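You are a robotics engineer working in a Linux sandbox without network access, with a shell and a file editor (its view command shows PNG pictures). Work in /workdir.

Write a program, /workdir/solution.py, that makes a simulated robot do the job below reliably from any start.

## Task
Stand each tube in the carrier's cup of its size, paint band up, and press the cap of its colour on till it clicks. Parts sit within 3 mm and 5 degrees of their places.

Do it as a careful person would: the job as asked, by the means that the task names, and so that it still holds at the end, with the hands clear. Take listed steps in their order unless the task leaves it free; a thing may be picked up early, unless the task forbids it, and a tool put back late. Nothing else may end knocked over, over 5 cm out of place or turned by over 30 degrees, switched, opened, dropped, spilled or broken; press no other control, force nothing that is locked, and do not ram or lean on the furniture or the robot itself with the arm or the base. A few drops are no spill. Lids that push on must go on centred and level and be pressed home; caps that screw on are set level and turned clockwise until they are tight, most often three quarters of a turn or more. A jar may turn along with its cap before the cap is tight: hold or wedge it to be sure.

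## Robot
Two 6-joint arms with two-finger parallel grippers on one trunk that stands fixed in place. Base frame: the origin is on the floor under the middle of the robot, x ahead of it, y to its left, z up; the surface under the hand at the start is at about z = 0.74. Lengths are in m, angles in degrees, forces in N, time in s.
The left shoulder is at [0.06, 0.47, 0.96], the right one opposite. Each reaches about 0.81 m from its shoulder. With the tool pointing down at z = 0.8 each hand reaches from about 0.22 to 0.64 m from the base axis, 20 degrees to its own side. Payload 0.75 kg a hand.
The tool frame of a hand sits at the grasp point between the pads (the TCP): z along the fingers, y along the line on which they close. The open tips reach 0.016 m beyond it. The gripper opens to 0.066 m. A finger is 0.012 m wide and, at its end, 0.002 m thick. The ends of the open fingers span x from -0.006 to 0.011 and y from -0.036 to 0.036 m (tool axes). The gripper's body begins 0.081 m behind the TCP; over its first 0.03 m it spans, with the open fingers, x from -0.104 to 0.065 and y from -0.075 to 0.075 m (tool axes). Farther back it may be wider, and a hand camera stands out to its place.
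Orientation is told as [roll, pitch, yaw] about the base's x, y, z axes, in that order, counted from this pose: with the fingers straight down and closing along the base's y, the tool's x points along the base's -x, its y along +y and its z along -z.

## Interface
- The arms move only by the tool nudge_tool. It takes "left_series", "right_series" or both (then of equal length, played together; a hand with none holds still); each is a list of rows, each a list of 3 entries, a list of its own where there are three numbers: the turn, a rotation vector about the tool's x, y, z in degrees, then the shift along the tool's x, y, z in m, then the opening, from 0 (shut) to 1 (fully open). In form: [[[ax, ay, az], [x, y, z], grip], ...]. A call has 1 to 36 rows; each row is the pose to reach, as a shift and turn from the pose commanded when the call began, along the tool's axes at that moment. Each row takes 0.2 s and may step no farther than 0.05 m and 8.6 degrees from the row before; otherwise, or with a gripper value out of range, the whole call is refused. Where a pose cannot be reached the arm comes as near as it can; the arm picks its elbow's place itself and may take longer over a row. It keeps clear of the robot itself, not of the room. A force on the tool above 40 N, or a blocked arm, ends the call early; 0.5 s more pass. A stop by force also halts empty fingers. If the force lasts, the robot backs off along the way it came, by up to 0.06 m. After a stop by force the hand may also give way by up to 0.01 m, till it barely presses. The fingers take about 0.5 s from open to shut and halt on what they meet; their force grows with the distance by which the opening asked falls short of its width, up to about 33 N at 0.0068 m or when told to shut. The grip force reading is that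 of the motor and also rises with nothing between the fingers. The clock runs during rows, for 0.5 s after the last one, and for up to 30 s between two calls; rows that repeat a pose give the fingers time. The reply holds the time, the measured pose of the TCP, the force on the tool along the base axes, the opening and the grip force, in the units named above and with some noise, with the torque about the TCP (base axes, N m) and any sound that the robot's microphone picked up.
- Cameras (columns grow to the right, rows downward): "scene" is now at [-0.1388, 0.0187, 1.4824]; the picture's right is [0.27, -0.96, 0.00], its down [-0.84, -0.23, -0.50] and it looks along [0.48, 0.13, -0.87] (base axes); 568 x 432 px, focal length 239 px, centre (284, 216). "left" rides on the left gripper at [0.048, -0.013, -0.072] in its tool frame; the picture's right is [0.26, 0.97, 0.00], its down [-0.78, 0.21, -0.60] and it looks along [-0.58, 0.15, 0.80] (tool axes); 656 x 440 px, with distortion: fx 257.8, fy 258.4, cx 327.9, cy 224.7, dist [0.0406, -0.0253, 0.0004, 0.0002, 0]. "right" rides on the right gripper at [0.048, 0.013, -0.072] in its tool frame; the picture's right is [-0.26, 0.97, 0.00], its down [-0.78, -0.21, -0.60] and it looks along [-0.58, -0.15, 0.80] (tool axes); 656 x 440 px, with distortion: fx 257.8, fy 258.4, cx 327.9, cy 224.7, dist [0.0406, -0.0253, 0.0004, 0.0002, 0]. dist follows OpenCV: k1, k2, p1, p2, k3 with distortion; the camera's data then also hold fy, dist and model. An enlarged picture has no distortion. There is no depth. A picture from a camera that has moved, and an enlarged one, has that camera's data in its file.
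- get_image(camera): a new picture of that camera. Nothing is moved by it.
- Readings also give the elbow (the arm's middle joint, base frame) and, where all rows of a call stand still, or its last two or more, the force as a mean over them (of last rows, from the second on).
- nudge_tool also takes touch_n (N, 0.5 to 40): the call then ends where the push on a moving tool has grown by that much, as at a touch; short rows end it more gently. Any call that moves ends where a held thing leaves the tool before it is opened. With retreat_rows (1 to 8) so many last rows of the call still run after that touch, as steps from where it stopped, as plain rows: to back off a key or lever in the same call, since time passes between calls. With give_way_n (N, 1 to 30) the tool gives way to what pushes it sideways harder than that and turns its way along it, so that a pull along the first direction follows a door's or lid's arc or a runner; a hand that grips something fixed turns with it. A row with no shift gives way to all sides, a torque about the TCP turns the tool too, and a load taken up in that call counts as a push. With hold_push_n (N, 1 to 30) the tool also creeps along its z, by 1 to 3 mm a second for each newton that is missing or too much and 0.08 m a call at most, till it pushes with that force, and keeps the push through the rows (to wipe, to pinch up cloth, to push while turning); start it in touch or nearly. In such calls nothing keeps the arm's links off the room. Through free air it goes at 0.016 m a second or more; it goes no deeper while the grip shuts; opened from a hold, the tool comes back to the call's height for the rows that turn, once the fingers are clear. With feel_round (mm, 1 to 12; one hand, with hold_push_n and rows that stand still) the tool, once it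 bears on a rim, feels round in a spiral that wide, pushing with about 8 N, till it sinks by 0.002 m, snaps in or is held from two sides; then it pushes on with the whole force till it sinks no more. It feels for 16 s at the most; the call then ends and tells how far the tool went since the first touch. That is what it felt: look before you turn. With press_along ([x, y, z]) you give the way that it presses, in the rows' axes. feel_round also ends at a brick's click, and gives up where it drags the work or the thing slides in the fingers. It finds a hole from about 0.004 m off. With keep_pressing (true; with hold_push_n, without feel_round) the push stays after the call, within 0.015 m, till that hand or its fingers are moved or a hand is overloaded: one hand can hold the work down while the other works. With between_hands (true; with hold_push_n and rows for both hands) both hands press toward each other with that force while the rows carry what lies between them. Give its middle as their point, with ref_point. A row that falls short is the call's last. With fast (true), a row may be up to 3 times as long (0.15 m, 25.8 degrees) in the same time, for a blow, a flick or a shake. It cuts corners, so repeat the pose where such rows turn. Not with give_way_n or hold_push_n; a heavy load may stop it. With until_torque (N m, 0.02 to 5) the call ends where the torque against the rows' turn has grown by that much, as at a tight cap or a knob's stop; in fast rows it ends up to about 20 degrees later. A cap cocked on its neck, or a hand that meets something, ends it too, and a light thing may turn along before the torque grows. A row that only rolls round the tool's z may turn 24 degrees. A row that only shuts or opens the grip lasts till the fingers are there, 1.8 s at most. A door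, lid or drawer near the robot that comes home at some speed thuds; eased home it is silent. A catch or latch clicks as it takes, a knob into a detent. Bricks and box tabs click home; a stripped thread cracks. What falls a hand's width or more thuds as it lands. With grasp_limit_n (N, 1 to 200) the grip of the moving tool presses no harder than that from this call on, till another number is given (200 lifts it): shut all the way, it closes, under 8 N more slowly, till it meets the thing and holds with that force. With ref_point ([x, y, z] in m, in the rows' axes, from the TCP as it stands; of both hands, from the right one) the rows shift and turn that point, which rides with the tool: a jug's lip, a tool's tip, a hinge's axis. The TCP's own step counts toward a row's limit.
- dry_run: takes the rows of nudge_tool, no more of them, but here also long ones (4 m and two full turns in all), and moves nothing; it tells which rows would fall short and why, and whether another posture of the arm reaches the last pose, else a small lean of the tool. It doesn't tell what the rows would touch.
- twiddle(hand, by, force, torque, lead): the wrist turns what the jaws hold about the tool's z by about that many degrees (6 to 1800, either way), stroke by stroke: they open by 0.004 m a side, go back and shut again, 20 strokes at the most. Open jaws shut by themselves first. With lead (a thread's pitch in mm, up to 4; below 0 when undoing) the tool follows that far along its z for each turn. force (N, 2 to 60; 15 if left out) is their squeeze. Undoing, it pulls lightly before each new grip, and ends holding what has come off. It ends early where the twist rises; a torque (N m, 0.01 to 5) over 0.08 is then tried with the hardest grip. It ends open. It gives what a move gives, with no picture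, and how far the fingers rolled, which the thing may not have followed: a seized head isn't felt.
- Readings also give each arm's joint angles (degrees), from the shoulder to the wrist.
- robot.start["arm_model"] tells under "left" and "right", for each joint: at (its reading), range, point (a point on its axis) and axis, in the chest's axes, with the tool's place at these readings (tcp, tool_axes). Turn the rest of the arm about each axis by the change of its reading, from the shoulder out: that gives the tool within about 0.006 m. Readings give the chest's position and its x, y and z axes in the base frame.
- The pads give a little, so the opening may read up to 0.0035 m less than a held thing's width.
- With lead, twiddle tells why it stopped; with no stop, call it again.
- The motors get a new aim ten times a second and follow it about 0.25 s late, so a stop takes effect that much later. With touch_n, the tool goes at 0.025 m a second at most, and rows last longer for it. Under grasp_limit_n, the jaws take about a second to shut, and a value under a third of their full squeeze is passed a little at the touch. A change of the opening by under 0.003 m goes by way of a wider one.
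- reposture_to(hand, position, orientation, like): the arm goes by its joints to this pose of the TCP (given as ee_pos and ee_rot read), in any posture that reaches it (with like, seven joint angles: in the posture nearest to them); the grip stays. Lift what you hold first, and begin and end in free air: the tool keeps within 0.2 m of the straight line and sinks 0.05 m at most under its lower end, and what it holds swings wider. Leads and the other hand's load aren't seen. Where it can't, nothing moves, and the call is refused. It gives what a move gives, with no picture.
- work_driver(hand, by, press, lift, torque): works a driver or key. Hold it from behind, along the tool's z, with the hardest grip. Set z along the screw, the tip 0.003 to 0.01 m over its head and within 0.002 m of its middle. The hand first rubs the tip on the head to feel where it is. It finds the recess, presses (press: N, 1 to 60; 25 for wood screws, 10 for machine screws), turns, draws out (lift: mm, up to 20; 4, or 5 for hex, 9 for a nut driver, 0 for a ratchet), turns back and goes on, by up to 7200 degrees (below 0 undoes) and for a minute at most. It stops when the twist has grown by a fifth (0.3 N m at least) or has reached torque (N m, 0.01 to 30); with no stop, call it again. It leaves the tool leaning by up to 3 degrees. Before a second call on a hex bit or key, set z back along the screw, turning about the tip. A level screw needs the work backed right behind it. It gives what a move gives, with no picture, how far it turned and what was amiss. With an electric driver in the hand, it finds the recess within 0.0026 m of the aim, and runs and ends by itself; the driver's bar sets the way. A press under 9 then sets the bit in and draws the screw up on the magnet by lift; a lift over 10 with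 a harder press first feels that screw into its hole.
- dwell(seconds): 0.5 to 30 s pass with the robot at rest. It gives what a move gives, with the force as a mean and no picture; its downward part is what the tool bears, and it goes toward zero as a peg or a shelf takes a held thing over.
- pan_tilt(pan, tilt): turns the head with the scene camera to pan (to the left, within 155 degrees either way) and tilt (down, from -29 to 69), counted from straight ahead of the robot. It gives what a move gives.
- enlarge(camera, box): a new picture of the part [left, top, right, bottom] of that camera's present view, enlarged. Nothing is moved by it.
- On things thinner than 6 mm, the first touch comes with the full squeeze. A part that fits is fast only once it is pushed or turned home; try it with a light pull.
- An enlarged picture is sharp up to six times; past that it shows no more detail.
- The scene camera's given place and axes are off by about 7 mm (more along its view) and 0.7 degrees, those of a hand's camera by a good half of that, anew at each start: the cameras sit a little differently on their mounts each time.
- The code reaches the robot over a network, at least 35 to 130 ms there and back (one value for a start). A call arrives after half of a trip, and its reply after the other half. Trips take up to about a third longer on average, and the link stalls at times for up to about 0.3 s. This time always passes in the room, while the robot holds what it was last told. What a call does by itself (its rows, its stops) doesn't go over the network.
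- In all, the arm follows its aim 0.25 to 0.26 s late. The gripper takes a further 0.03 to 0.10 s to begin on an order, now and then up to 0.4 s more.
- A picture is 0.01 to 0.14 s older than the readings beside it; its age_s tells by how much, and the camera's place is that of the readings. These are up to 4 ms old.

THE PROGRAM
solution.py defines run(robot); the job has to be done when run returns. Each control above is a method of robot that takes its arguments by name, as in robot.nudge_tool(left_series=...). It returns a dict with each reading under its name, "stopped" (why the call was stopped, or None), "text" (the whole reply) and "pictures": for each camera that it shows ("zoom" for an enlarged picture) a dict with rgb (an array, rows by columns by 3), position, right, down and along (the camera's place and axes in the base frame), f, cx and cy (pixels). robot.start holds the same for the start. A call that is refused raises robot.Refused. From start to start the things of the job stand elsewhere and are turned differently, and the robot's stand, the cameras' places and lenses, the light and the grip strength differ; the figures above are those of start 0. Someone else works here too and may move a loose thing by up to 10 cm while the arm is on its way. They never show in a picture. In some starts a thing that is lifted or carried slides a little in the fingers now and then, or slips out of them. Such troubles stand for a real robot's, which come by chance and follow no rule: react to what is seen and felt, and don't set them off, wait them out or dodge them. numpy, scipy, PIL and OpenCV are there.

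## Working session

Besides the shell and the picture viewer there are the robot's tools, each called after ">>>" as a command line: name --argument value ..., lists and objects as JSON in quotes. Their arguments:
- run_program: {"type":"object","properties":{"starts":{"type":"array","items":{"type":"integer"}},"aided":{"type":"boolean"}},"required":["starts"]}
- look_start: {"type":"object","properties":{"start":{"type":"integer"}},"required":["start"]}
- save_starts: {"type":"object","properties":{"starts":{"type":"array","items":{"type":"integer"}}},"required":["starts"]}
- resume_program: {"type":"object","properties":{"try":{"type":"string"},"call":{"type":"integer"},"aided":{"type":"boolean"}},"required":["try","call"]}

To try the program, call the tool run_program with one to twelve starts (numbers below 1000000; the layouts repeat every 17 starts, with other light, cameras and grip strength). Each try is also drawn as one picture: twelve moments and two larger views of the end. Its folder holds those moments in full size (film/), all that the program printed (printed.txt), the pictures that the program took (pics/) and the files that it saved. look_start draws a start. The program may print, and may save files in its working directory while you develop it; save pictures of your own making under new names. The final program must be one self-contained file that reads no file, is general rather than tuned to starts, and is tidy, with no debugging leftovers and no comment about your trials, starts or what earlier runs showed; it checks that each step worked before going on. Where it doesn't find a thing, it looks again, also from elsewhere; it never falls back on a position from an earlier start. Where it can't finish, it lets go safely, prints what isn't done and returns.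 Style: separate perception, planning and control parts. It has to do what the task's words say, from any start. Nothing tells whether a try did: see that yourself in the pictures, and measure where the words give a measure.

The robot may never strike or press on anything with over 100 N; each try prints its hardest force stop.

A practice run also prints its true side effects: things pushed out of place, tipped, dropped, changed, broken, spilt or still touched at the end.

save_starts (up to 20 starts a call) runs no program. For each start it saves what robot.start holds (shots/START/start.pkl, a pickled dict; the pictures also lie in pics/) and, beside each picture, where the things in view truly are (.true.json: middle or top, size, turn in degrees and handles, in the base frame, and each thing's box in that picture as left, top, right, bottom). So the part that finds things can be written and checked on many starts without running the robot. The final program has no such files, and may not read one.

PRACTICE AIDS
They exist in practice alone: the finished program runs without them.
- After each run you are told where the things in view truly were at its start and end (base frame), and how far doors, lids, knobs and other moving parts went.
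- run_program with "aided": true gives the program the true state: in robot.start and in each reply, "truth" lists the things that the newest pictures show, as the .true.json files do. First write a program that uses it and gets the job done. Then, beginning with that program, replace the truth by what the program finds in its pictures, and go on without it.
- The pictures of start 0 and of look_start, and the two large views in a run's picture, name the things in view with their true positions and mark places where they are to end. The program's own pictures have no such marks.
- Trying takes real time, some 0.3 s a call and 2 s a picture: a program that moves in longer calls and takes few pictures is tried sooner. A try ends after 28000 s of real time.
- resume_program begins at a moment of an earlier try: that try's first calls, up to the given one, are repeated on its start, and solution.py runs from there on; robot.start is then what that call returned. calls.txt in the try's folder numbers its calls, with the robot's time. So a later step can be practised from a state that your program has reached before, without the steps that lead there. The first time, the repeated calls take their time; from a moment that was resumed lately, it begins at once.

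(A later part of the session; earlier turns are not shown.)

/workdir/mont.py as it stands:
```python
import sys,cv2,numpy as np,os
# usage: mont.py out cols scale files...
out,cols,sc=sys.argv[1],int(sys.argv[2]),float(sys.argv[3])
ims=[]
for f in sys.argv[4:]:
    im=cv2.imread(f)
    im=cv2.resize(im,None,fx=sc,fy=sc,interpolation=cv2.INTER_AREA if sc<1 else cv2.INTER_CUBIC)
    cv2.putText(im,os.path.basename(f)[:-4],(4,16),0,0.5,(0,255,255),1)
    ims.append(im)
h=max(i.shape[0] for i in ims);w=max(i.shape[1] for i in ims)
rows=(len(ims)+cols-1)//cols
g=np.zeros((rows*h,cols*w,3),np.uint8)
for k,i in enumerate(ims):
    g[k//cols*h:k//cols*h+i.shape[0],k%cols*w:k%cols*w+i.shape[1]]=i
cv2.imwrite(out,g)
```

```bash
cd /workdir/dev; cat src/h_job.py src/g_skills.py
```

```text
# --------------------------------------------------------------------------
# The job
# --------------------------------------------------------------------------

class Job:
    """Takes one part after another home, and takes stock after any setback."""

    HEAD_POSES = ((0, 50), (14, 55), (-14, 45))
    LOOKOUTS = ((0.38, 0.12), (0.62, 0.12), (0.62, 0.4), (0.38, 0.4), (0.2, 0.42), (0.2, 0.15))
    MOST_STEPS, MOST_FAILURES = 100, 12

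    def __init__(self, robot):
        self.carrier = Carrier()
        self.tubes = [Tube(colour, self.carrier) for colour in TUBE_RADII]
        self.caps = [Cap(tube) for tube in self.tubes]
        self.parts = [self.carrier, *self.tubes, *self.caps]
        self.belief = Belief({side: Chain(side, robot.start) for side in SIDES}, self.parts)
        self.rig = Rig(robot, self.belief)
        self.eyes = Eyes(self.rig, self.belief)
        self.planner = Planner(self.belief, self.carrier)
        self.skills = Skills(self.rig, self.eyes, self.planner)
        self.uncalibrated, self.order, self.failures = list(SIDES), (), Counter()

    # Taking stock

    def outlooks(self):
        """Points one camera after another at the table, and yields its name."""
        for side in SIDES:
            self.skills.park(side)
        for pan, tilt in self.HEAD_POSES:
            self.rig.move("pan_tilt", pan=pan, tilt=tilt)
            self.eyes.take("scene")
            yield "scene"
        for side, (x, y) in itertools.product(SIDES, self.LOOKOUTS):
            if self.skills.overlook(side, np.array([x, y * self.belief.chains[side].sign, TABLE])):
                yield side

    def survey(self):
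        """See or find each part that isn't in a hand, if need be from elsewhere."""
        belief = self.belief
        lost = [part for part in self.parts if belief.parent.get(part) not in SIDES
                and (belief.knows(part) or self.failures[part] < self.MOST_FAILURES)]

        def located(survey, part):
            hangs_on_lost = part in belief.parent and not belief.knows(part)
            return not hangs_on_lost and (survey.confirm(part) or survey.search(part))

        for camera in self.outlooks():
            survey = Survey(self.eyes, camera)
            lost = [part for part in lost if not located(survey, part)]
            if not lost:
                return
        self.failures.update(3 * lost)

    def calibrate(self, side):
        """Learn an arm's errors from seeing the parts in several postures."""
        layout, shoulder = self.belief.layout(), self.belief.chains[side].shoulder
        places = sorted((pose[:3, 3] for pose in layout.values()),
                        key=lambda place: length(place - shoulder))
        target = (np.mean(places[:4], axis=0) + layout[self.carrier][:3, 3]) / 2
        self.skills.park(OTHER[side])
        for posture in self.planner.calibration_postures(side, target):
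            self.skills.travel(side, posture)
            self.eyes.study(side)

    def note_rack(self):
        """The tubes start out on two rails, which stay in the way."""
        for tube in filter(self.belief.knows, self.tubes):
            pose = self.belief.pose(tube)
            across = unit(np.cross(pose[:3, 2], UP))
            for along in (-0.04, 0.04):
                centre = carry(pose, along * UP)
                self.belief.fixtures.append(np.r_[centre[:2], TABLE + 0.018, across, 0.04, 0.009])

    def take_stock(self):
        for side in SIDES:
            self.skills.back_off(side)
        self.survey()
        if not self.belief.knows(self.carrier):
            raise Setback("the carrier isn't to be found")
        while self.uncalibrated:
            self.calibrate(self.uncalibrated[0])
            self.uncalibrated.pop(0)
        if not self.belief.fixtures:
            self.note_rack()
        undone = [cap for cap in self.caps if not self.done(cap)]
        self.order = self.planner.order(undone, self.failures)

    # Working

    def seated(self, part):
        return self.belief.knows(part) and self.belief.parent[part] is part.mate

    def done(self, part):
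        return self.seated(part) and (isinstance(part, Tube) or part in self.skills.clicked)

    def next_part(self):
        """What is in a hand comes first, then each tube and its cap in turn.

        A part that keeps failing is given up in the end.
        """
        for side in SIDES:
            held = self.belief.held_by(side)
            if held and self.failures[held] < 2 * self.MOST_FAILURES:
                return held
        due = [cap if self.done(cap.mate) else cap.mate for cap in self.order]
        return next((part for part in due if not self.done(part) and self.belief.knows(part)
                     and self.failures[part] < self.MOST_FAILURES), None)

    def fetch(self, part):
        """Pick a part; where that seems impossible, look closer or pull it nearer."""
        stance = Itinerary(self.planner, part).first_step()
        if stance.cost == np.inf:
            self.skills.inspect(part)
            stance = Itinerary(self.planner, part).first_step()
        if stance.cost < np.inf:
            self.skills.pick(part, stance)
        else:
            stance, way = Itinerary(self.planner, part).pulling()
            self.skills.pull(part, possible(stance, "take the %s to its place" % part.name), way)

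    def deliver(self, side, part):
        """Take a held part home, or pass it on if that is the easier way."""
        itinerary, grip = Itinerary(self.planner, part), self.belief.local[part]
        stance = itinerary.next_step(side, grip)
        if stance.cost == np.inf:
            self.put_away(side, part)
            raise Setback("the %s couldn't be placed as it was held" % part.name)
        if stance.side != side:
            self.skills.hand_over(side, part, stance.grip)
        elif stance is not itinerary.placing(side, grip):
            self.skills.set_down(part, stance)
        elif isinstance(part, Tube):
            self.skills.stand(part, stance)
        else:
            self.skills.press_on(part, stance)

    def put_away(self, side, part):
        itinerary = Itinerary(self.planner, part)
        stance = itinerary.putting_away(side, self.belief.local[part])
        self.skills.set_down(part, possible(stance, "put the %s down" % part.name))

    def advance(self, part):
        """Take a part one step nearer to its home; a load that isn't seen is put down."""
        parent = self.belief.parent[part]
        if parent is None:
            self.fetch(part)
        elif parent not in SIDES:
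            stance = self.planner.pushing(part, self.belief.layout())
            self.skills.push_home(part, possible(stance, "press on the %s" % part.name))
        elif self.failures[part] < self.MOST_FAILURES and part not in self.eyes.missed and (
                isinstance(part, Tube) or self.done(part.mate)):
            self.deliver(parent, part)
        else:
            self.put_away(parent, part)

    def work(self):
        """Go on until, after a fresh look, nothing is left that can be done."""
        unsure = True
        for _ in range(self.MOST_STEPS):
            part = None
            try:
                if unsure:
                    self.take_stock()
                part = self.next_part()
                if part is None and unsure:
                    return
                unsure = part is None
                if part:
                    self.advance(part)
            except Setback as setback:
                self.note(part, setback)
                unsure = True
                if self.failures[None] > self.MOST_FAILURES:
                    return

    def note(self, part, setback):
        print("Setback:", setback)
        self.failures[part] += 1
        self.belief.loosen()
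        for side in SIDES:
            self.planner.avoid(side)

    def finish(self):
        """Empty and clear the hands, and tell what is left undone."""
        for side in SIDES:
            try:
                self.skills.back_off(side)
                if self.belief.held_by(side):
                    self.put_away(side, self.belief.held_by(side))
                self.skills.park(side)
            except Setback as setback:
                print("The %s hand isn't clear: %s" % (side, setback))
        undone = [part.name for part in self.tubes + self.caps if not self.done(part)]
        if undone:
            print("Not done:", ", ".join(undone))
        else:
            print("All tubes stand and all caps clicked.")


def run(robot):
    job = Job(robot)
    job.work()
    job.finish()
# --------------------------------------------------------------------------
# Control: moves guided by sight
# --------------------------------------------------------------------------

class Skills:
    """Picking a part, passing it on, fitting it and letting it go."""

    SLIDE = spreads(0.5, 0.05, 0.5, 0.1, 0.8, 0.1)
    GRASP = spreads(1.5, 0.3, 1.5, 0.6, 2, 0.6)
    PLAY = spreads(0.5, 0.5, 0.3, 0.7, 0.7, 0)
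    SNUG = spreads(0.2, 0.2, 0.7, 0.5, 0.5, 0)
    RUN_UP = 0.02
    HOVER_GAPS = (0.01, 0.004) + (0.003,) * 7
    ALIGNED = {Tube: 0.0009, Cap: 0.0005}
    TRIES = 4

    def __init__(self, rig, eyes, planner):
        self.rig, self.eyes, self.planner = rig, eyes, planner
        self.arms, self.belief, self.clicked = rig.arms, eyes.belief, set()

    # Moving

    def travel(self, side, posture):
        self.arms[side].travel(self.planner.route(side, posture))
        self.allow_slide(side, 4)

    def park(self, side):
        posture = self.planner.parked(side)
        if np.max(np.abs(posture - self.belief.true_joints(side))) > 6 * DEG:
            self.travel(side, posture)

    def posture_for(self, side, tool, near):
        posture = self.planner.follow(side, near, tool)
        if posture is None:
            raise Setback("the %s arm can't reach there" % side)
        return posture

    def bring(self, side, tool):
        self.arms[side].step(self.posture_for(side, tool, self.belief.true_joints(side)))

    def shift(self, side, way):
        """Draw the hand along a straight way, as far as the arm reaches."""
        start, count = self.belief.pose(side), int(length(way) / 0.031) + 1
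        for share in np.arange(1, count + 1) / count:
            posture = self.planner.follow(side, self.belief.true_joints(side),
                                          shifted(start, share * way))
            if posture is not None:
                self.arms[side].step(posture)

    def posture_with(self, side, part, goal):
        """The nearest posture that has the held part at a pose."""
        tool = turned_like(goal, self.belief.pose(part)) @ inverse(self.belief.local[part])
        return self.posture_for(side, tool, self.belief.true_joints(side))

    def steer(self, side, part, goal):
        self.arms[side].step(self.posture_with(side, part, goal))

    def allow_slide(self, side, scale=1):
        held = self.belief.held_by(side)
        if held:
            self.belief.doubt(held, scale ** 2 * self.SLIDE)

    def overlook(self, side, target):
        """Take a hand to where it looks down on the target; false if it can't."""
        self.park(OTHER[side])
        posture = self.planner.overlooking(side, target)
        if posture is not None:
            self.travel(side, posture)
        return posture is not None

    def inspect(self, part):
        """Look at a part from close by, with the nearer hand."""
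        place = self.belief.pose(part)[:3, 3]
        side = "left" if place[1] > 0 else "right"
        if self.overlook(side, place):
            self.eyes.study(side)

    # Gripping

    def holds(self, side, part):
        return -0.005 < self.arms[side].width - 2 * part.radius < 0.002

    def check_hold(self, side, part):
        if not self.holds(side, part):
            raise Setback("the %s hand doesn't hold the %s" % (side, part.name))

    def approach(self, part, stance, way_out):
        """Come into a stance against the way out, looking as the hand nears."""
        side, hand = stance.side, self.belief.chains[stance.side].pose(stance.q)

        def tool(distance):
            pose = turned_like(self.belief.pose(part), hand @ stance.grip)
            return shifted(pose @ inverse(stance.grip), distance * way_out)

        self.travel(side, self.posture_for(side, tool(Planner.LIFT), stance.q))
        self.eyes.observe(side, [part])
        for distance in (0.038, 0.014, 0):
            if self.belief.pose(part)[:3, 2] @ (hand @ stance.grip)[:3, 2] < 0:
                raise Setback("the %s lies the other way round" % part.name)
            self.bring(side, tool(distance))
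            if distance:
                self.eyes.keep_track(side, part)

    def grasp(self, part, stance, way_out):
        """Shut the fingers on a part, which then rides centred between them."""
        side = stance.side
        self.arms[side].set_fingers(opening_for(part))
        self.approach(part, stance, way_out)
        self.arms[side].set_fingers(0)
        self.check_hold(side, part)
        hand = self.belief.pose(side)
        local = inverse(hand) @ self.belief.pose(part)
        local = righted(local, unit(local[:3, 2] * (1, 0, 1)))
        local[1, 3] = 0
        self.belief.hang(part, side, hand @ local, self.GRASP)

    def look_at_load(self, side, part):
        self.check_hold(side, part)
        self.allow_slide(side, 2)
        self.eyes.observe(side, [part])

    def pick(self, part, stance):
        self.park(OTHER[stance.side])
        try:
            self.grasp(part, stance, UP)
        except Setback:
            if part in self.eyes.missed:
                Survey(self.eyes, stance.side).search(part)
            raise
        self.shift(stance.side, Planner.LIFT * UP)
        self.look_at_load(stance.side, part)

    def pull(self, tube, stance, way):
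        """Take a lying tube by its end and draw it along the table."""
        self.park(OTHER[stance.side])
        self.grasp(tube, stance, UP)
        self.shift(stance.side, way + 0.003 * UP)
        self.let_go(stance.side, tube, None, self.belief.pose(tube), spreads(5, 5, 3, 2, 2, 3))

    def hand_over(self, giver, tube, grip):
        taker = OTHER[giver]
        giving, taking = self.planner.meeting(tube, giver, self.belief.local[tube], grip)
        self.park(taker)
        self.travel(giver, giving.q)
        self.look_at_load(giver, tube)
        self.grasp(tube, taking, -self.belief.chains[taker].pose(taking.q)[:3, 2])
        self.arms[giver].set_fingers(opening_for(tube))
        self.shift(giver, -Planner.LIFT * self.belief.pose(giver)[:3, 2])
        self.look_at_load(taker, tube)

    def set_down(self, part, stance):
        side = stance.side
        tool = self.belief.chains[side].pose(stance.q)
        rest = tool @ stance.grip
        self.park(OTHER[side])
        self.travel(side, self.posture_for(side, shifted(tool, Planner.LIFT * UP), stance.q))
        for height in (0.03, 0.008, 0.001):
            self.check_hold(side, part)
            self.eyes.look(side, [part])
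            self.steer(side, part, shifted(rest, height * UP))
        self.let_go(side, part, None, rest, spreads(3, 3, 2, 0.5, 0.5, 2))

    def let_go(self, side, part, parent, pose, covariance):
        """Open, draw back and see that the part has stayed."""
        self.arms[side].set_fingers(opening_for(part))
        self.belief.hang(part, parent, pose, covariance)
        self.shift(side, Planner.LIFT * UP)
        self.eyes.observe(side, [part], ["scene"], box_around(pose[:3, 3], 0.07))

    def back_off(self, side):
        """After a setback: stop pushing, see what the hand holds and draw it clear."""
        arm, held = self.arms[side], self.belief.held_by(side)
        if arm.stopped:
            arm.relax()
        if held:
            arm.set_fingers(0)
            if not self.holds(side, held):
                self.belief.forget(held)
            for camera in (side, "scene"):
                if self.belief.knows(held) and held in self.eyes.missed:
                    Survey(self.eyes, camera).search_hand(side, held)
        if not self.belief.held_by(side) and arm.opening == 0:
            arm.set_fingers(min(arm.width + 0.02, FULL_OPENING))
        if self.planner.travel_gap(side)(self.belief.true_joints(side)) < 0.015:
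            hand = self.belief.pose(side)
            self.shift(side, Planner.LIFT * (-hand[:3, 2] if hand[2, 3] > TABLE + 0.22 else UP))

    # Fitting a tube into its cup or a cap onto its tube

    def over_mouth(self, part, gap):
        """The part's pose with its lower end so far above its mate's mouth."""
        return part.home(self.belief.layout()) @ pose_of((part.depth + gap) * UP)

    def offset(self, part):
        """How far the part's lower end is beside the mouth, and above it."""
        end = carry(inverse(self.over_mouth(part, 0)) @ self.belief.pose(part), -part.half * UP)
        return length(end[:2]), end[2] + part.half

    def mouth(self, part):
        return carry(self.over_mouth(part, 0), -part.half * UP)

    def take_places(self, part, stance):
        """Carry the part high over its home and call the other hand to watch.

        Returns a function that looks at the part and its mate from all sides.
        """
        side, other = stance.side, OTHER[stance.side]
        self.park(other)
        self.travel(side, self.planner.waiting(part, stance))
        around = np.array([part.radius + 0.005, part.radius + 0.005, 0.02])
        post = self.planner.watching(other, box_around(self.mouth(part), around), stance.q)
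        if post is not None:
            self.travel(other, post)
        helpers = ["scene"] if post is None else [other, "scene"]

        def watch(slide=1):
            self.check_hold(side, part)
            self.allow_slide(side, slide)
            focus = box_around(self.mouth(part), np.array([0.04, 0.04, 0.085]))
            self.eyes.observe(side, [part.mate, part], helpers, focus)

        return watch

    def hover(self, side, part, watch):
        """Come down, again and again, until the part hangs true just over the mouth."""
        def aligned(scale):
            beside, above = self.offset(part)
            return beside < scale * self.ALIGNED[type(part)] and above < 0.006

        for attempt, gap in enumerate(self.HOVER_GAPS):
            self.arms[side].run_up(*(self.posture_with(side, part, self.over_mouth(part, height))
                                     for height in (gap + self.RUN_UP, gap)))
            if attempt == 0 or aligned(1 + attempt / 10):
                watch()
                if aligned(1.2 + attempt / 10):
                    return True
        return False

    def sink(self, side, part, gap):
        """Lower the part along its mate's axis, with no correction sideways."""
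        axis = self.belief.pose(part.mate)[:3, 2]
        arm, start, drop = self.arms[side], self.belief.pose(side), self.offset(part)[1] - gap
        origin, count = self.belief.true_joints(side), int(abs(drop) / 0.012) + 1
        before = origin
        for share in np.arange(1, count + 1) / count:
            posture = self.posture_for(side, shifted(start, -share * drop * axis), origin)
            arm.go_on(posture - before)
            before = posture

    def enter(self, side, part, watch):
        """Lower the part into or over its mate; false if it doesn't follow."""
        for _ in range(2):
            self.sink(side, part, -0.006)
            watch(slide=3)
            beside, above = self.offset(part)
            if beside > 0.0025 or above > 0:
                return False
            if above < -0.003:
                self.sink(side, part, 0.002 - part.depth)
                watch(slide=3)
                break
        return self.offset(part)[1] < 0.007 - part.depth

    def mate(self, part, stance):
        side, watch = stance.side, self.take_places(part, stance)
        watch()
        clicks = self.rig.clicks
        for gap in np.arange(self.offset(part)[1] - 0.025, 0.04, -0.025):
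            self.steer(side, part, self.over_mouth(part, gap))
        for _ in range(self.TRIES):
            if self.hover(side, part, watch) and self.enter(side, part, watch):
                return
            if self.rig.clicks > clicks:
                return
            self.shift(side, (0.02 - self.offset(part)[1]) * UP)
            watch(slide=3)
        raise Setback("the %s won't go home" % part.name)

    def stand(self, tube, stance):
        self.mate(tube, stance)
        self.let_go(stance.side, tube, tube.mate, tube.home(self.belief.layout()), self.PLAY)

    def press(self, side, cap, forces, clicks):
        """Press ever harder until a click has been heard since the count given."""
        for force in forces:
            if self.rig.clicks == clicks:
                self.arms[side].press_down(force)
        if self.rig.clicks > clicks:
            self.clicked.add(cap)
        self.arms[side].relax()
        self.belief.doubt(cap.mate, self.PLAY)

    def press_on(self, cap, stance):
        clicks = self.rig.clicks
        self.clicked.discard(cap)
        self.mate(cap, stance)
        self.eyes.either_way.discard(cap)
        self.press(stance.side, cap, (12, 16, 20), clicks)
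        self.let_go(stance.side, cap, cap.mate, cap.home(self.belief.layout()), self.SNUG)

    def push_home(self, cap, stance):
        """Press with the shut fingertips on a cap that sits on its tube."""
        side = stance.side
        self.park(OTHER[side])
        self.arms[side].set_fingers(0)
        self.approach(cap, stance, UP)
        self.press(side, cap, (10, 18, 26, 30), self.rig.clicks)
        self.belief.hang(cap, cap.mate, cap.home(self.belief.layout()), self.SNUG)
        self.shift(side, Planner.LIFT * UP)
        if cap not in self.clicked:
            raise Setback("the %s didn't click" % cap.name)
```

```bash
cd /workdir/dev; cat src/d_eyes.py; ls ../runs/047_start195 ../runs/047_start195/ov | head -50
```

```text
# --------------------------------------------------------------------------
# Perception: looking at the parts and searching for them
# --------------------------------------------------------------------------

FOUND, MISSING, HIDDEN = "found", "missing", "hidden"
WORK_AREA = np.array([[0.15, -0.6], [0.82, 0.6]])
Guess = namedtuple("Guess", "parent pose covariance")


def box_around(centre, size):
    return centre + size * np.array(list(itertools.product((-1, 1), repeat=3)))


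def flanked(mask, axis, least=4):
    """Where a mask has so many entries set both before and after, along an axis."""
    before = np.cumsum(mask, axis=axis)
    return (before >= least) & (before.take([-1], axis=axis) - before >= least)


class Eyes:
    """Takes pictures and corrects the belief with what they show."""

    GOOD_SHARE, SURE_SHARE = 0.55, 0.7
    WELL_SEEN = 0.3
    MOST_SURPRISE = 4.5
    MOST_ZOOM = 6
    LEEWAY = {"carrier": spreads(10, 10, 0, 0, 0, 4), "held": spreads(8, 1, 8, 1, 10, 1),
              "seated": spreads(1.5, 1.5, 3, 2, 2, 0), "loose": spreads(10, 10, 4, 1, 1, 6)}

    def __init__(self, rig, belief):
        self.rig, self.belief = rig, belief
        self.missed, self.either_way = set(), set()
        self.whole = {name: self.admit(name, picture)
                      for name, picture in rig.robot.start["pictures"].items()}

    def admit(self, camera, picture):
        self.belief.take_mount(camera, picture_pose(picture))
        return View(camera, picture)

    def take(self, camera, focus=None):
        """A view of the camera, enlarged around the focus points if any."""
        self.rig.come_to_rest()
        if focus is None:
            return self.admit(camera, self.rig.picture(camera))
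        whole = self.whole[camera]
        pixels = whole.project(carry(inverse(self.belief.pose(whole.node)), focus))
        low, high = (np.clip(ends, 0, whole.size) for ends in (pixels.min(0), pixels.max(0)))
        size = whole.size * np.clip(np.max((high - low) / whole.size), 1 / self.MOST_ZOOM, 1)
        corner = np.clip((low + high - size) / 2, 0, whole.size - size)
        box = [int(round(value)) for value in np.r_[corner, corner + size]]
        return self.admit(camera, self.rig.picture(camera, box))

    def hider(self, view, part):
        """A test of which points of the part's outline can't be made out."""
        belief = self.belief
        camera = belief.pose(view.node)
        eye = camera[:3, 3]
        arms = {side: belief.arm_balls(side) for side in SIDES}
        for side, balls in arms.items():
            well_placed = belief.held_by(side) and view.node[1] != side
            balls[:, 3] += (0.002 if well_placed else 0.02) * length(balls[:, :3] - eye)
        balls = np.vstack(list(arms.values()))
        others = solids({other: pose for other, pose in belief.layout().items()
                         if other is not part}, [DECK])

        def hidden(pose, outline):
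            pose = camera @ pose
            points = carry(pose, outline[:, :3])
            itself = Cylinders(part.cylinders(pose))
            mask = (balls_hide(balls, eye, points) | others.hide(eye, points, 0.0004)
                    | itself.hide(eye, points, -0.0004))
            if isinstance(part, Carrier):
                black = np.all(outline[:, 9:] == TINTS["black"], axis=1)
                beside = carry(pose, outline[:, :3] + 0.002 * outline[:, 6:9])
                mask |= black & (itself.hide(eye, beside, 0, beyond=True)
                                 | balls_hide(balls, eye, beside, beyond=True))
            return mask

        return hidden

    def sight(self, view, part, leeway=None):
        pose, covariance = self.belief.expect(part, view.node)
        if leeway is not None:
            covariance = covariance + in_frame(leeway, self.belief.local[part][:3, :3])
        return OutlineFit(view, part, self.hider(view, part)).fit(pose, covariance)

    def convincing(self, sighting):
        """The farther a match lies from what was expected, the better it has to be."""
        return (sighting is not None and sighting.surprise < self.MOST_SURPRISE
                and sighting.share > self.GOOD_SHARE + 0.06 * sighting.surprise)

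    def leeway(self, part):
        parent = self.belief.parent[part]
        return self.LEEWAY["carrier" if isinstance(part, Carrier) else "loose" if parent is None
                           else "held" if parent in SIDES else "seated"]

    def find(self, view, part, least_seen=0):
        """Look for a part where it should be, then a little way around.

        Whether a held part has slid is left to the camera of the hand that holds it.
        """
        sighting = self.sight(view, part)
        if sighting is None or sighting.seen < least_seen:
            return HIDDEN
        if not self.convincing(sighting):
            holder = self.belief.parent[part]
            if sighting.seen < self.WELL_SEEN or holder in SIDES and view.node[1] != holder:
                return HIDDEN
            sighting = self.sight(view, part, self.leeway(part))
            if not (self.convincing(sighting) and sighting.share > self.SURE_SHARE
                    and sighting.seen > self.WELL_SEEN):
                return MISSING
            self.belief.doubt(part, self.leeway(part))
            if holder not in SIDES:
                self.belief.loosen()
        self.accept(view, part, sighting)
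        return FOUND

    def accept(self, view, part, sighting):
        self.belief.fuse(part, view.node, sighting)
        self.missed.discard(part)
        if part in self.either_way:
            self.tell_ends(view, part, sighting.pose)

    def tell_ends(self, view, cap, pose):
        """Settle which way round a cap is: its open end is a bright rim round a dark hollow."""
        facing_top, shades = unit(inverse(pose)[:3, 3])[2], []
        end = np.copysign(cap.half, facing_top)
        for inset in (0.0015, 0.005):
            ring = round_edge(end, cap.radius - inset, 0, np.pi, "black")
            points = carry(pose, ring[:, :3])
            clear = view.shows(points) & ~self.hider(view, cap)(pose, ring)
            if abs(facing_top) < 0.4 or clear.mean() < 0.6:
                return
            colours = view.sample(view.project(points[clear])[None])
            shades.append(np.median(log_colour(colours).mean(axis=-1)))
        hollowness = shades[0] - shades[1] - 0.35
        if abs(hollowness) > 0.1:
            self.either_way.discard(cap)
            if hollowness * facing_top > 0:
                self.belief.hang(cap, self.belief.parent[cap], overturned(self.belief.pose(cap)),
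                                 self.leeway(cap))

    def look(self, camera, parts, focus=None):
        view = self.take(camera, focus)
        return {part: self.find(view, part) for part in parts if self.belief.knows(part)}

    def study(self, camera):
        """Look at all the parts of which a good deal is in view."""
        view = self.take(camera)
        for part in filter(self.belief.knows, self.belief.parts):
            self.find(view, part, self.WELL_SEEN)

    def observe(self, camera, parts, helpers=(), focus=None):
        """Look with a camera and, enlarged, with helping ones; every part must show."""
        results = [self.look(camera, parts)] + [self.look(name, parts, focus) for name in helpers]
        for part in parts:
            if not any(result[part] == FOUND for result in results):
                self.miss(part)

    def keep_track(self, camera, part):
        """Look again at a part that was just seen; it may be hidden now, but not gone."""
        if self.look(camera, [part])[part] == MISSING:
            self.miss(part)

    def miss(self, part):
        self.missed.add(part)
        raise Setback("the %s isn't seen where it was" % part.name)


class Survey:
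    """Finds the parts anywhere on the table, with a camera that stands still."""

    HEADINGS = np.arange(0, 360, 30) * DEG

    def __init__(self, eyes, camera):
        self.eyes, self.belief, self.camera = eyes, eyes.belief, camera
        self.close_ups = []

    @property
    def viewpoint(self):
        return self.belief.pose(("camera", self.camera))

    def overviews(self):
        """A hand's whole picture, or the scene camera's of each half of the table."""
        if self.camera in SIDES:
            return [self.eyes.take(self.camera)]
        return [self.eyes.take(self.camera, np.array([(x, y, TABLE) for x in WORK_AREA[:, 0]
                                                      for y in (-edge / 30, edge)]))
                for edge in WORK_AREA[:, 1]]

    @staticmethod
    def grid(step):
        xs, ys = (np.arange(low, high, step) for low, high in WORK_AREA.T)
        return np.stack(np.meshgrid(xs, ys, indexing="ij"), axis=-1)

    def seen_from_above(self, step, height):
        """A map of how the log colour at a height differs from the table's, and the table's.

        What doesn't lie between bare parts of the table is left blank.
        """
        places = self.grid(step)
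        points = np.concatenate([places, np.full(places.shape[:-1] + (1,), height)], axis=-1)
        points = carry(inverse(self.viewpoint), points)
        colours = np.full(points.shape, np.nan)
        for view in self.overviews:
            shown = view.shows(points)
            colours[shown] = log_colour(view.sample(view.project(points)))[shown]
        shades = colours.mean(axis=-1)
        table = np.median(colours[shades > np.nanpercentile(shades, 75) - 0.4], axis=0)
        change = colours - table
        bare = (np.ptp(change, axis=-1) < 0.15) & (np.abs(shades - table.mean()) < 0.5)
        on_table = flanked(bare, axis=0) | flanked(bare, axis=1)
        return np.nan_to_num(change) * on_table[..., None], table

    def close_up(self, centre, size):
        for view in self.close_ups:
            if view.shows(carry(inverse(self.viewpoint), box_around(centre, size))).all():
                return view
        view = self.eyes.take(self.camera, box_around(centre, size + (0.01, 0.05, 0)))
        self.close_ups.append(view)
        return view

    def view_of(self, part, pose):
        if self.camera in SIDES:
            return self.overviews[0]
        if isinstance(part, Carrier):
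            return self.close_up(pose[:3, 3], np.abs(pose[:3, 0]) * 0.12 + (0.06, 0.06, 0.04))
        return self.close_up(pose[:3, 3], np.abs(pose[:3, 2]) * part.half + (0.04, 0.04, 0.02))

    def patches(self, part, height, step=0.002):
        """The middles of small patches of a part's colour that no other part accounts for.

        The colour has to stand out from the table's and from plain grey.
        """
        change, table = self.seen_from_above(step, height)
        rises = np.stack([change @ TINTS[name] for name in TUBE_RADII])
        own = change @ TINTS[part.colour]
        least = max(0.45, 0.2 - table @ TINTS[part.colour])
        mask = (own > least) & (own >= rises.max(axis=0) - 1e-6)
        _, _, stats, middles = cv2.connectedComponentsWithStats(mask.astype(np.uint8))
        sizes = stats[:, 2:4].max(axis=1) * step
        areas = stats[:, 4] * step ** 2
        spots = [np.r_[WORK_AREA[0] + middles[i, ::-1] * step, height]
                 for i in np.argsort(-areas) if areas[i] > 4e-5 and sizes[i] < 0.085]
        others = solids({other: pose for other, pose in self.belief.layout().items()
                         if getattr(other, "colour", None) == part.colour})
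        eye = self.viewpoint[:3, 3]
        return [spot for spot in spots[:5] if not others.hide(eye, spot[None], 0.002, True)[0]]

    def carrier_guesses(self, carrier, step=0.004):
        """Poses, either way round, at which four black spots in a row stand on a light plate."""
        grid = self.grid(step)
        dark, _ = self.seen_from_above(step, TABLE + 0.027)
        dark = cv2.blur(np.clip(dark @ TINTS["black"] / 0.9, 0, 1), (5, 5))
        light, _ = self.seen_from_above(step, TABLE + carrier.floor)
        light = (light @ TINTS["grey"] > 0.2) & (light @ TINTS["black"] < 0.3)
        light = cv2.blur(light.astype(float), (3, 3))
        cups = np.array([(x, 0) for x in carrier.cups.values()])
        plate = np.array([(x, y) for x in np.linspace(-0.135, 0.135, 7) for y in (-0.038, 0.029)])

        def mean_at(image, middles, points):
            index = np.rint((middles[:, None] + points - WORK_AREA[0]) / step).astype(int)
            index = np.clip(index, 0, np.array(image.shape) - 1)
            return image[index[..., 0], index[..., 1]].mean(axis=1)

        spots = grid[(dark > 0.6) & (cv2.blur(light, (21, 21)) > 0.1)]
        guesses = []
        for heading in np.arange(0, 360, 4) * DEG if len(spots) else ():
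            axes = rotation(0, 0, heading)
            turn = axes[:2, :2].T
            middles = spots - cups[2] @ turn
            scores = 2 * mean_at(dark, middles, cups @ turn) + mean_at(light, middles, plate @ turn)
            guesses.append((scores.max(), np.r_[middles[scores.argmax()], TABLE], axes))
        guesses.sort(key=lambda guess: -guess[0])
        yield [Guess(None, spun(pose_of(middle, axes), turn), spreads(6, 6, 0.3, 0.1, 0.1, 3))
               for _, middle, axes in guesses[:7] for turn in (0, np.pi)]

    def seated_guesses(self, part):
        if not self.belief.knows(part.mate) or lean_of(self.belief.pose(part.mate)) > 10 * DEG:
            return []
        return [Guess(part.mate, part.home(self.belief.layout()), Eyes.LEEWAY["seated"])]

    def cap_guesses(self, cap):
        """On its tube or on the table; failing that, on its side, on something low or askew."""
        seats = self.seated_guesses(cap)
        yield seats + [
            Guess(None, pose_of(spot), spreads(6, 6, 0.3, 0.3, 0.3, 0))
            for spot in self.patches(cap, TABLE + cap.half)]
        yield [Guess(None, lying(spot, heading), spreads(6, 6, 2, 1, 1, 10))
               for spot in self.patches(cap, TABLE + cap.radius) for heading in self.HEADINGS[:6]
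               ] + [Guess(None, pose_of(spot), spreads(6, 6, 5, 8, 8, 0))
                    for spot in self.patches(cap, TABLE + cap.half + Carrier.floor)]
        tilts = [pose_of(axes=tool_axes(heading, 0.3) @ FINGERS_DOWN)
                 for heading in self.HEADINGS[::2]]
        yield [Guess(None, shifted(seat.pose, 0.013 * UP) @ tilt, spreads(4, 4, 4, 10, 10, 0))
               for seat in seats for tilt in tilts]

    def tube_guesses(self, tube):
        """In its cup, in the rack or on the table; failing that, leaning or on end."""
        band = pose_of(-np.mean(tube.band) * UP)
        rails = Cylinders(self.belief.fixtures)
        spots = [spot for spot in self.patches(tube, TABLE + tube.height_in_rack)
                 if not self.belief.fixtures or rails.gap(np.r_[spot, 0][None]) < 0.02]
        spots = spots or self.patches(tube, TABLE + tube.radius)
        yield self.seated_guesses(tube) + [
            Guess(None, lying(spot, heading) @ band, spreads(9, 9, 4, 0.7, 0.7, 10))
            for spot in spots for heading in self.HEADINGS]
        yield [Guess(None, lying(spot, heading) @ band, spreads(10, 10, 10, 8, 8, 10))
               for spot in self.patches(tube, TABLE + tube.radius + 0.015)
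               for heading in self.HEADINGS
               ] + [Guess(None, pose_of(spot) @ band, spreads(8, 8, 4, 4, 4, 0))
                    for spot in self.patches(tube, TABLE + 0.097)]

    def confirm(self, part):
        """Whether a part is seen about where it was, or is merely hidden there."""
        if not self.belief.knows(part):
            return False
        result = self.eyes.find(self.view_of(part, self.belief.pose(part)), part)
        return result != MISSING and part not in self.eyes.missed

    def try_guess(self, part, guess):
        view = self.view_of(part, guess.pose)
        self.belief.hang(part, *guess)
        sighting = self.eyes.sight(view, part)
        self.belief.forget(part)
        well_seen = sighting is not None and sighting.seen > Eyes.WELL_SEEN
        return sighting.share if well_seen else 0, guess, view, sighting

    def adopt(self, part, guesses):
        """Keep the best of some guesses for a part, if it fits well."""
        share, guess, view, sighting = max((self.try_guess(part, guess) for guess in guesses),
                                           key=lambda result: result[0])
        if share <= Eyes.SURE_SHARE:
            return False
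        self.belief.hang(part, *guess)
        self.eyes.either_way.discard(part)
        if isinstance(part, Cap) and guess.parent is None:
            self.eyes.either_way.add(part)
        self.eyes.accept(view, part, sighting)
        return True

    def search(self, part):
        """Look for a part anywhere, in the likely poses first."""
        self.belief.forget(part)
        rounds = {Carrier: self.carrier_guesses, Cap: self.cap_guesses, Tube: self.tube_guesses}
        return any(self.adopt(part, guesses) for guesses in rounds[type(part)](part) if guesses)

    def search_hand(self, side, part):
        """Look for a held part that has slid between the pads or swung about their line."""
        pose, leeway = self.belief.pose(part), Eyes.LEEWAY["held"]
        pads = self.belief.pose(side) @ pose_of((PAD_X, 0, 0.005))
        swings = [pads @ pose_of(axes=rotation(0, angle, 0)) @ inverse(pads)
                  for angle in np.arange(-84, 85, 12) * DEG]
        height = (inverse(pose) @ pads)[2, 3]
        slides = [pose_of(way * UP) for way in np.arange(-8, 9) * 0.016
                  if way == 0 or abs(height - way) < part.half]
        if not self.adopt(part, [Guess(side, swing @ pose @ slide, leeway)
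                                 for swing in swings for slide in slides]):
            self.belief.hang(part, side, pose, leeway)


../runs/047_start195:
calls.txt
film
film.png
log.pkl
out.txt
ov
pics
printed.txt
solution.py
st

../runs/047_start195/ov:
013_scene.jpg
015_scene.jpg
017_scene.jpg
019_scene.jpg
020_scene.jpg
029_scene.jpg
036_left.jpg
040_left.jpg
049_left.jpg
061_left.jpg
069_left.jpg
076_right.jpg
080_right.jpg
088_right.jpg
098_right.jpg
1013_left.jpg
1014_right.jpg
1015_scene.jpg
1019_left.jpg
1020_right.jpg
1021_scene.jpg
1025_left.jpg
1026_right.jpg
1027_scene.jpg
1030_left.jpg
1031_right.jpg
1032_scene.jpg
1035_left.jpg
1036_right.jpg
1037_scene.jpg
1044_left.jpg
1045_scene.jpg
1055_left.jpg
1065_scene.jpg
1068_scene.jpg
106_right.jpg
1092_left.jpg
```

```bash
cd /workdir/dev; cat mont.py; ls ../runs/047_start195/ov | awk -F_ '$1>200 && $1<370' | tr '\n' ' '; ls ../runs/047_start195/pics | head -120 | tail -70 | tr '\n' ' '; grep -n "note\|Setback" ../runs/047_start195/out.txt | cut -c1-170
```

```text
import sys,glob
from PIL import Image,ImageDraw
run=sys.argv[1]; ns=sys.argv[2:]
M=Image.new('RGB',(3*560,((len(ns)+2)//3)*390))
for i,n in enumerate(ns):
    f=glob.glob('/workdir/runs/%s/%s'%(run,'pics/%03d_*.png'%int(n) if n[0]!='o' else 'ov/%03d_*.jpg'%int(n[1:])))[0]
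    im=Image.open(f).convert('RGB'); im=im.resize((560,int(560*im.height/im.width)),Image.LANCZOS); ImageDraw.Draw(im).text((4,4),f.split('/')[-1],fill=(255,255,0)); M.paste(im,(i%3*560,i//3*390))
M.save('/workdir/dev/m.png')
202_right.jpg 222_scene.jpg 226_scene.jpg 227_scene.jpg 228_scene.jpg 229_scene.jpg 230_scene.jpg 247_left.jpg 254_left.jpg 257_left.jpg 260_left.jpg 273_scene.jpg 274_scene.jpg 278_scene.jpg 279_scene.jpg 280_scene.jpg 281_scene.jpg 282_scene.jpg 311_left.jpg 321_left.jpg 333_scene.jpg 337_scene.jpg 338_scene.jpg 339_scene.jpg 340_scene.jpg 341_scene.jpg 365_left.jpg 040_left.json 040_left.png 045_left.json 045_left.png 055_left.json 055_left.png 070_left.json 070_left.png 079_left.json 079_left.png 088_right.json 088_right.png 092_right.json 092_right.png 1000_left.json 1000_left.png 1004_left.json 1004_left.png 1009_left.json 1009_left.png 1012_left.json 1012_left.png 1016_left.json 1016_left.png 1026_right.json 1026_right.png 102_right.json 102_right.png 1039_left.json 1039_left.png 1042_left.json 1042_left.png 1045_left.json 1045_left.png 1051_left.json 1051_left.png 1065_left.json 1065_left.png 1066_zoom.json 1066_zoom.png 1067_zoom.json 1067_zoom.png 1071_left.json 1071_left.png 1072_zoom.json 1072_zoom.png 1073_zoom.json 1073_zoom.png 1078_left.json 1078_left.png 1079_zoom.json 1079_zoom.png 1080_zoom.json 1080_zoom.png 1083_left.json 1083_left.png 1084_zoom.json 1084_zoom.png 1085_zoom.json 1085_zoom.png 1088_left.json 1088_left.png 1089_zoom.json 1089_zoom.png 1090_zoom.json 1090_zoom.png 1097_left.json 1097_left.png 1098_zoom.json 1098_zoom.png 81:106 [87s cpu 14] note_rack
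133:210 [245s cpu 34] note yellow tube the right arm was stopped: stopped (right hand): the held thing left the tool; the commanded pose is now the measured one
164:262 [303s cpu 44] note yellow tube the left hand doesn't hold the yellow tube
200:322 [386s cpu 68] note yellow tube the yellow tube isn't seen where it was
537:738 [855s cpu 109] note green tube the green tube isn't seen where it was
568:791 [992s cpu 141] note  the left arm was stopped: stopped (left hand): the held thing left the tool; the commanded pose is now the measured one
667:915 [1135s cpu 162] note green cap the green cap isn't seen where it was
767:1056 [1306s cpu 192] note yellow tube the yellow tube isn't seen where it was
801:1103 [1363s cpu 210] note yellow tube the yellow tube isn't seen where it was
838:1151 [1421s cpu 229] note yellow tube the yellow tube isn't seen where it was
871:1201 [1482s cpu 247] note yellow tube the yellow tube isn't seen where it was
904:1250 [1541s cpu 266] note yellow tube the yellow tube isn't seen where it was
931:1282 [1572s cpu 272] note yellow tube there is no way to take the yellow tube to its place
961:1314 [1600s cpu 276] note yellow tube there is no way to take the yellow tube to its place
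991:1346 [1625s cpu 280] note yellow tube there is no way to take the yellow tube to its place
1021:1383 [1664s cpu 292] note yellow tube the yellow tube isn't seen where it was
1059:    raise Setback("the %s isn't seen where it was" % part.name)
1060:<run_path>.Setback: the yellow tube isn't seen where it was
1074:    self.note(part, setback)
1079:  File "solution.py", line 2514, in _note
```

View /workdir/runs/047_start195/film.png

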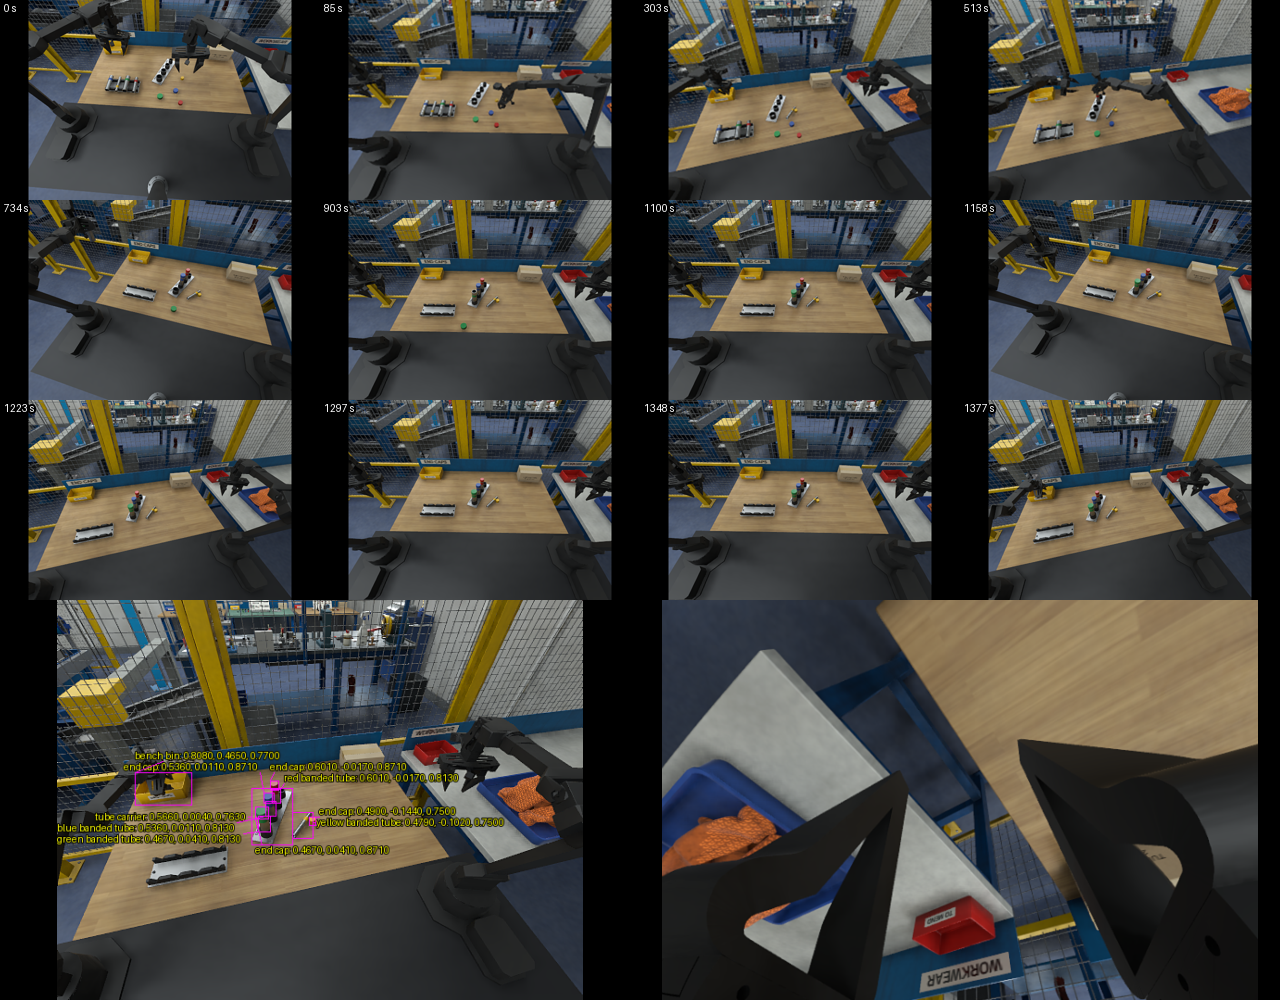

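```bash
cd /workdir/dev; python3 mont.py 047_start195 o222 o247 o254 o311 o321 o365; cat ld.py off.py; sed -n 1,80p t50.py
```

```text
"""load a state dump into a belief and planner"""
import pickle,glob
from core import *
np.set_printoptions(precision=2, suppress=True, linewidth=200)
def load(run,n):
    run='/workdir/runs/'+run
    first=pickle.load(open(sorted(glob.glob(run+'/st/*.pkl'))[0],'rb'))
    S=pickle.load(open(run+'/st/%04d.pkl'%n,'rb')); start=S['start'] or pickle.load(open('/workdir/shots/%d/start.pkl'%(int(run.split('start')[-1])%17),'rb'))
    carrier=Carrier(); tubes={c:Tube(c,carrier) for c in TUBE_RADII}; caps={c:Cap(tubes[c]) for c in TUBE_RADII}
    parts=[carrier,*tubes.values(),*caps.values()]; N={p.name:p for p in parts}
    b=Belief({s:Chain(s,start) for s in SIDES},parts)
    for k,v in S['belief'].items(): setattr(b,k,v)
    b.parent={N.get(k,k):N.get(v,v) for k,v in S['parent'].items()}
    b.local={N.get(k,k):v for k,v in S['local'].items()}
    pl=Planner(b,carrier); pl.tubes=tubes; pl.caps=caps; return b,pl,S
"""offline helpers: a belief from the truth of a saved start"""
import pickle,json,time
from core import *
np.set_printoptions(precision=2, suppress=True, linewidth=200)
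def setup(i):
    start=pickle.load(open(f'/workdir/shots/{i}/start.pkl','rb'))
    things=json.load(open(f'/workdir/shots/{i}/pics/000_scene.true.json'))['things']
    carrier=Carrier(); tubes={c:Tube(c,carrier) for c in TUBE_RADII}; caps={c:Cap(tubes[c]) for c in TUBE_RADII}
    parts=[carrier,*tubes.values(),*caps.values()]
    b=Belief({s:Chain(s,start) for s in SIDES},parts)
    for s in SIDES: b.joints[s]=np.delete(start[s+'_joint angles'],2)*DEG
    for s in SIDES: b.take_mount(s,picture_pose(start['pictures'][s]))
    for t in things:
        c=np.array(t['centre'],float)
        if t['name']=='tube carrier':
            R=rotation(0,0,t['yaw']*DEG); b.hang(carrier,None,pose_of(np.r_[c[:2],TABLE]+R@(0,0.006,0),R),spreads(1,1,1,1,1,1))
        elif t['name']=='end cap':
            col={26:'yellow',31:'red',36:'blue',41:'green'}[int(round(t['size'][0]*1000))]
            b.hang(caps[col],None,pose_of(c),spreads(1,1,1,1,1,1))
        elif 'banded' in t['name']:
            col=t['name'].split()[0]
            b.hang(tubes[col],None,lying(c,np.pi if col=='yellow' else 0),spreads(1,1,1,1,1,1))
    pl=Planner(b,carrier); pl.tubes=tubes; pl.caps=caps
    for tube in tubes.values():
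        pose=b.pose(tube); across=unit(np.cross(pose[:3,2],UP))
        for along in (-0.04,0.04):
            centre=carry(pose,along*UP); b.fixtures.append(np.r_[centre[:2],TABLE+0.018,across,0.04,0.009])
    for s in SIDES: b.joints[s]=pl.parked(s)
    return b,pl
"""offline check of search_hand"""
import sys,json,time
from ld import *
run='041_start127'
log=pickle.load(open('/workdir/runs/%s/log.pkl'%run,'rb'))
pics=[c['n'] for c in log['calls'] if c['name'] in('get_image','enlarge')]
fs=sorted(glob.glob('/workdir/runs/%s/pics/*.png'%run),key=lambda f:int(f.split('/')[-1].split('_')[0]))
fs=[f for f in fs if not f.split('/')[-1].startswith('000_')]
print(len(pics),len(fs))
def view(n,cam):
    f=fs[pics.index(n)]; return View(cam,dict(json.load(open(f[:-3]+'json')),rgb=cv2.imread(f)[:,:,::-1].copy()))
for st,n,cam in ((518,518,'left'),(548,546,'left'),(548,548,'scene'),(548,547,'right'),(583,581,'left'),(583,583,'scene'),(615,613,'left')):
    b,pl,S=load(run,st); tube=pl.tubes['blue']
    e=Eyes.__new__(Eyes); e.belief=b; e.missed={tube}; e.either_way=set(); v=view(n,cam); e.take=lambda *a: v
    s=Survey(e,cam); s.view_of=lambda *a: v
    res=[]; tg=s.try_guess
    def tg2(p,g): r=tg(p,g); res.append(r); return r
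    s.try_guess=tg2
    t=time.time(); r=s.search_hand('left',tube)
    T=S['truth']['blue tube']
    print(n,cam,r,'%.1fs'%(time.time()-t),len(res),(b.pose(tube)[:3,3]-T['centre'])*1000,T['tilt'],lean_of(b.pose(tube))/DEG)
    cam_pose=b.pose(v.node)
    wrong=[x[0] for x in res if x[3] is not None and length((cam_pose@x[3].pose)[:3,3]-T['centre'])>0.012]
    print('   best',max(x[0] for x in res),'best wrong',max(wrong))
```

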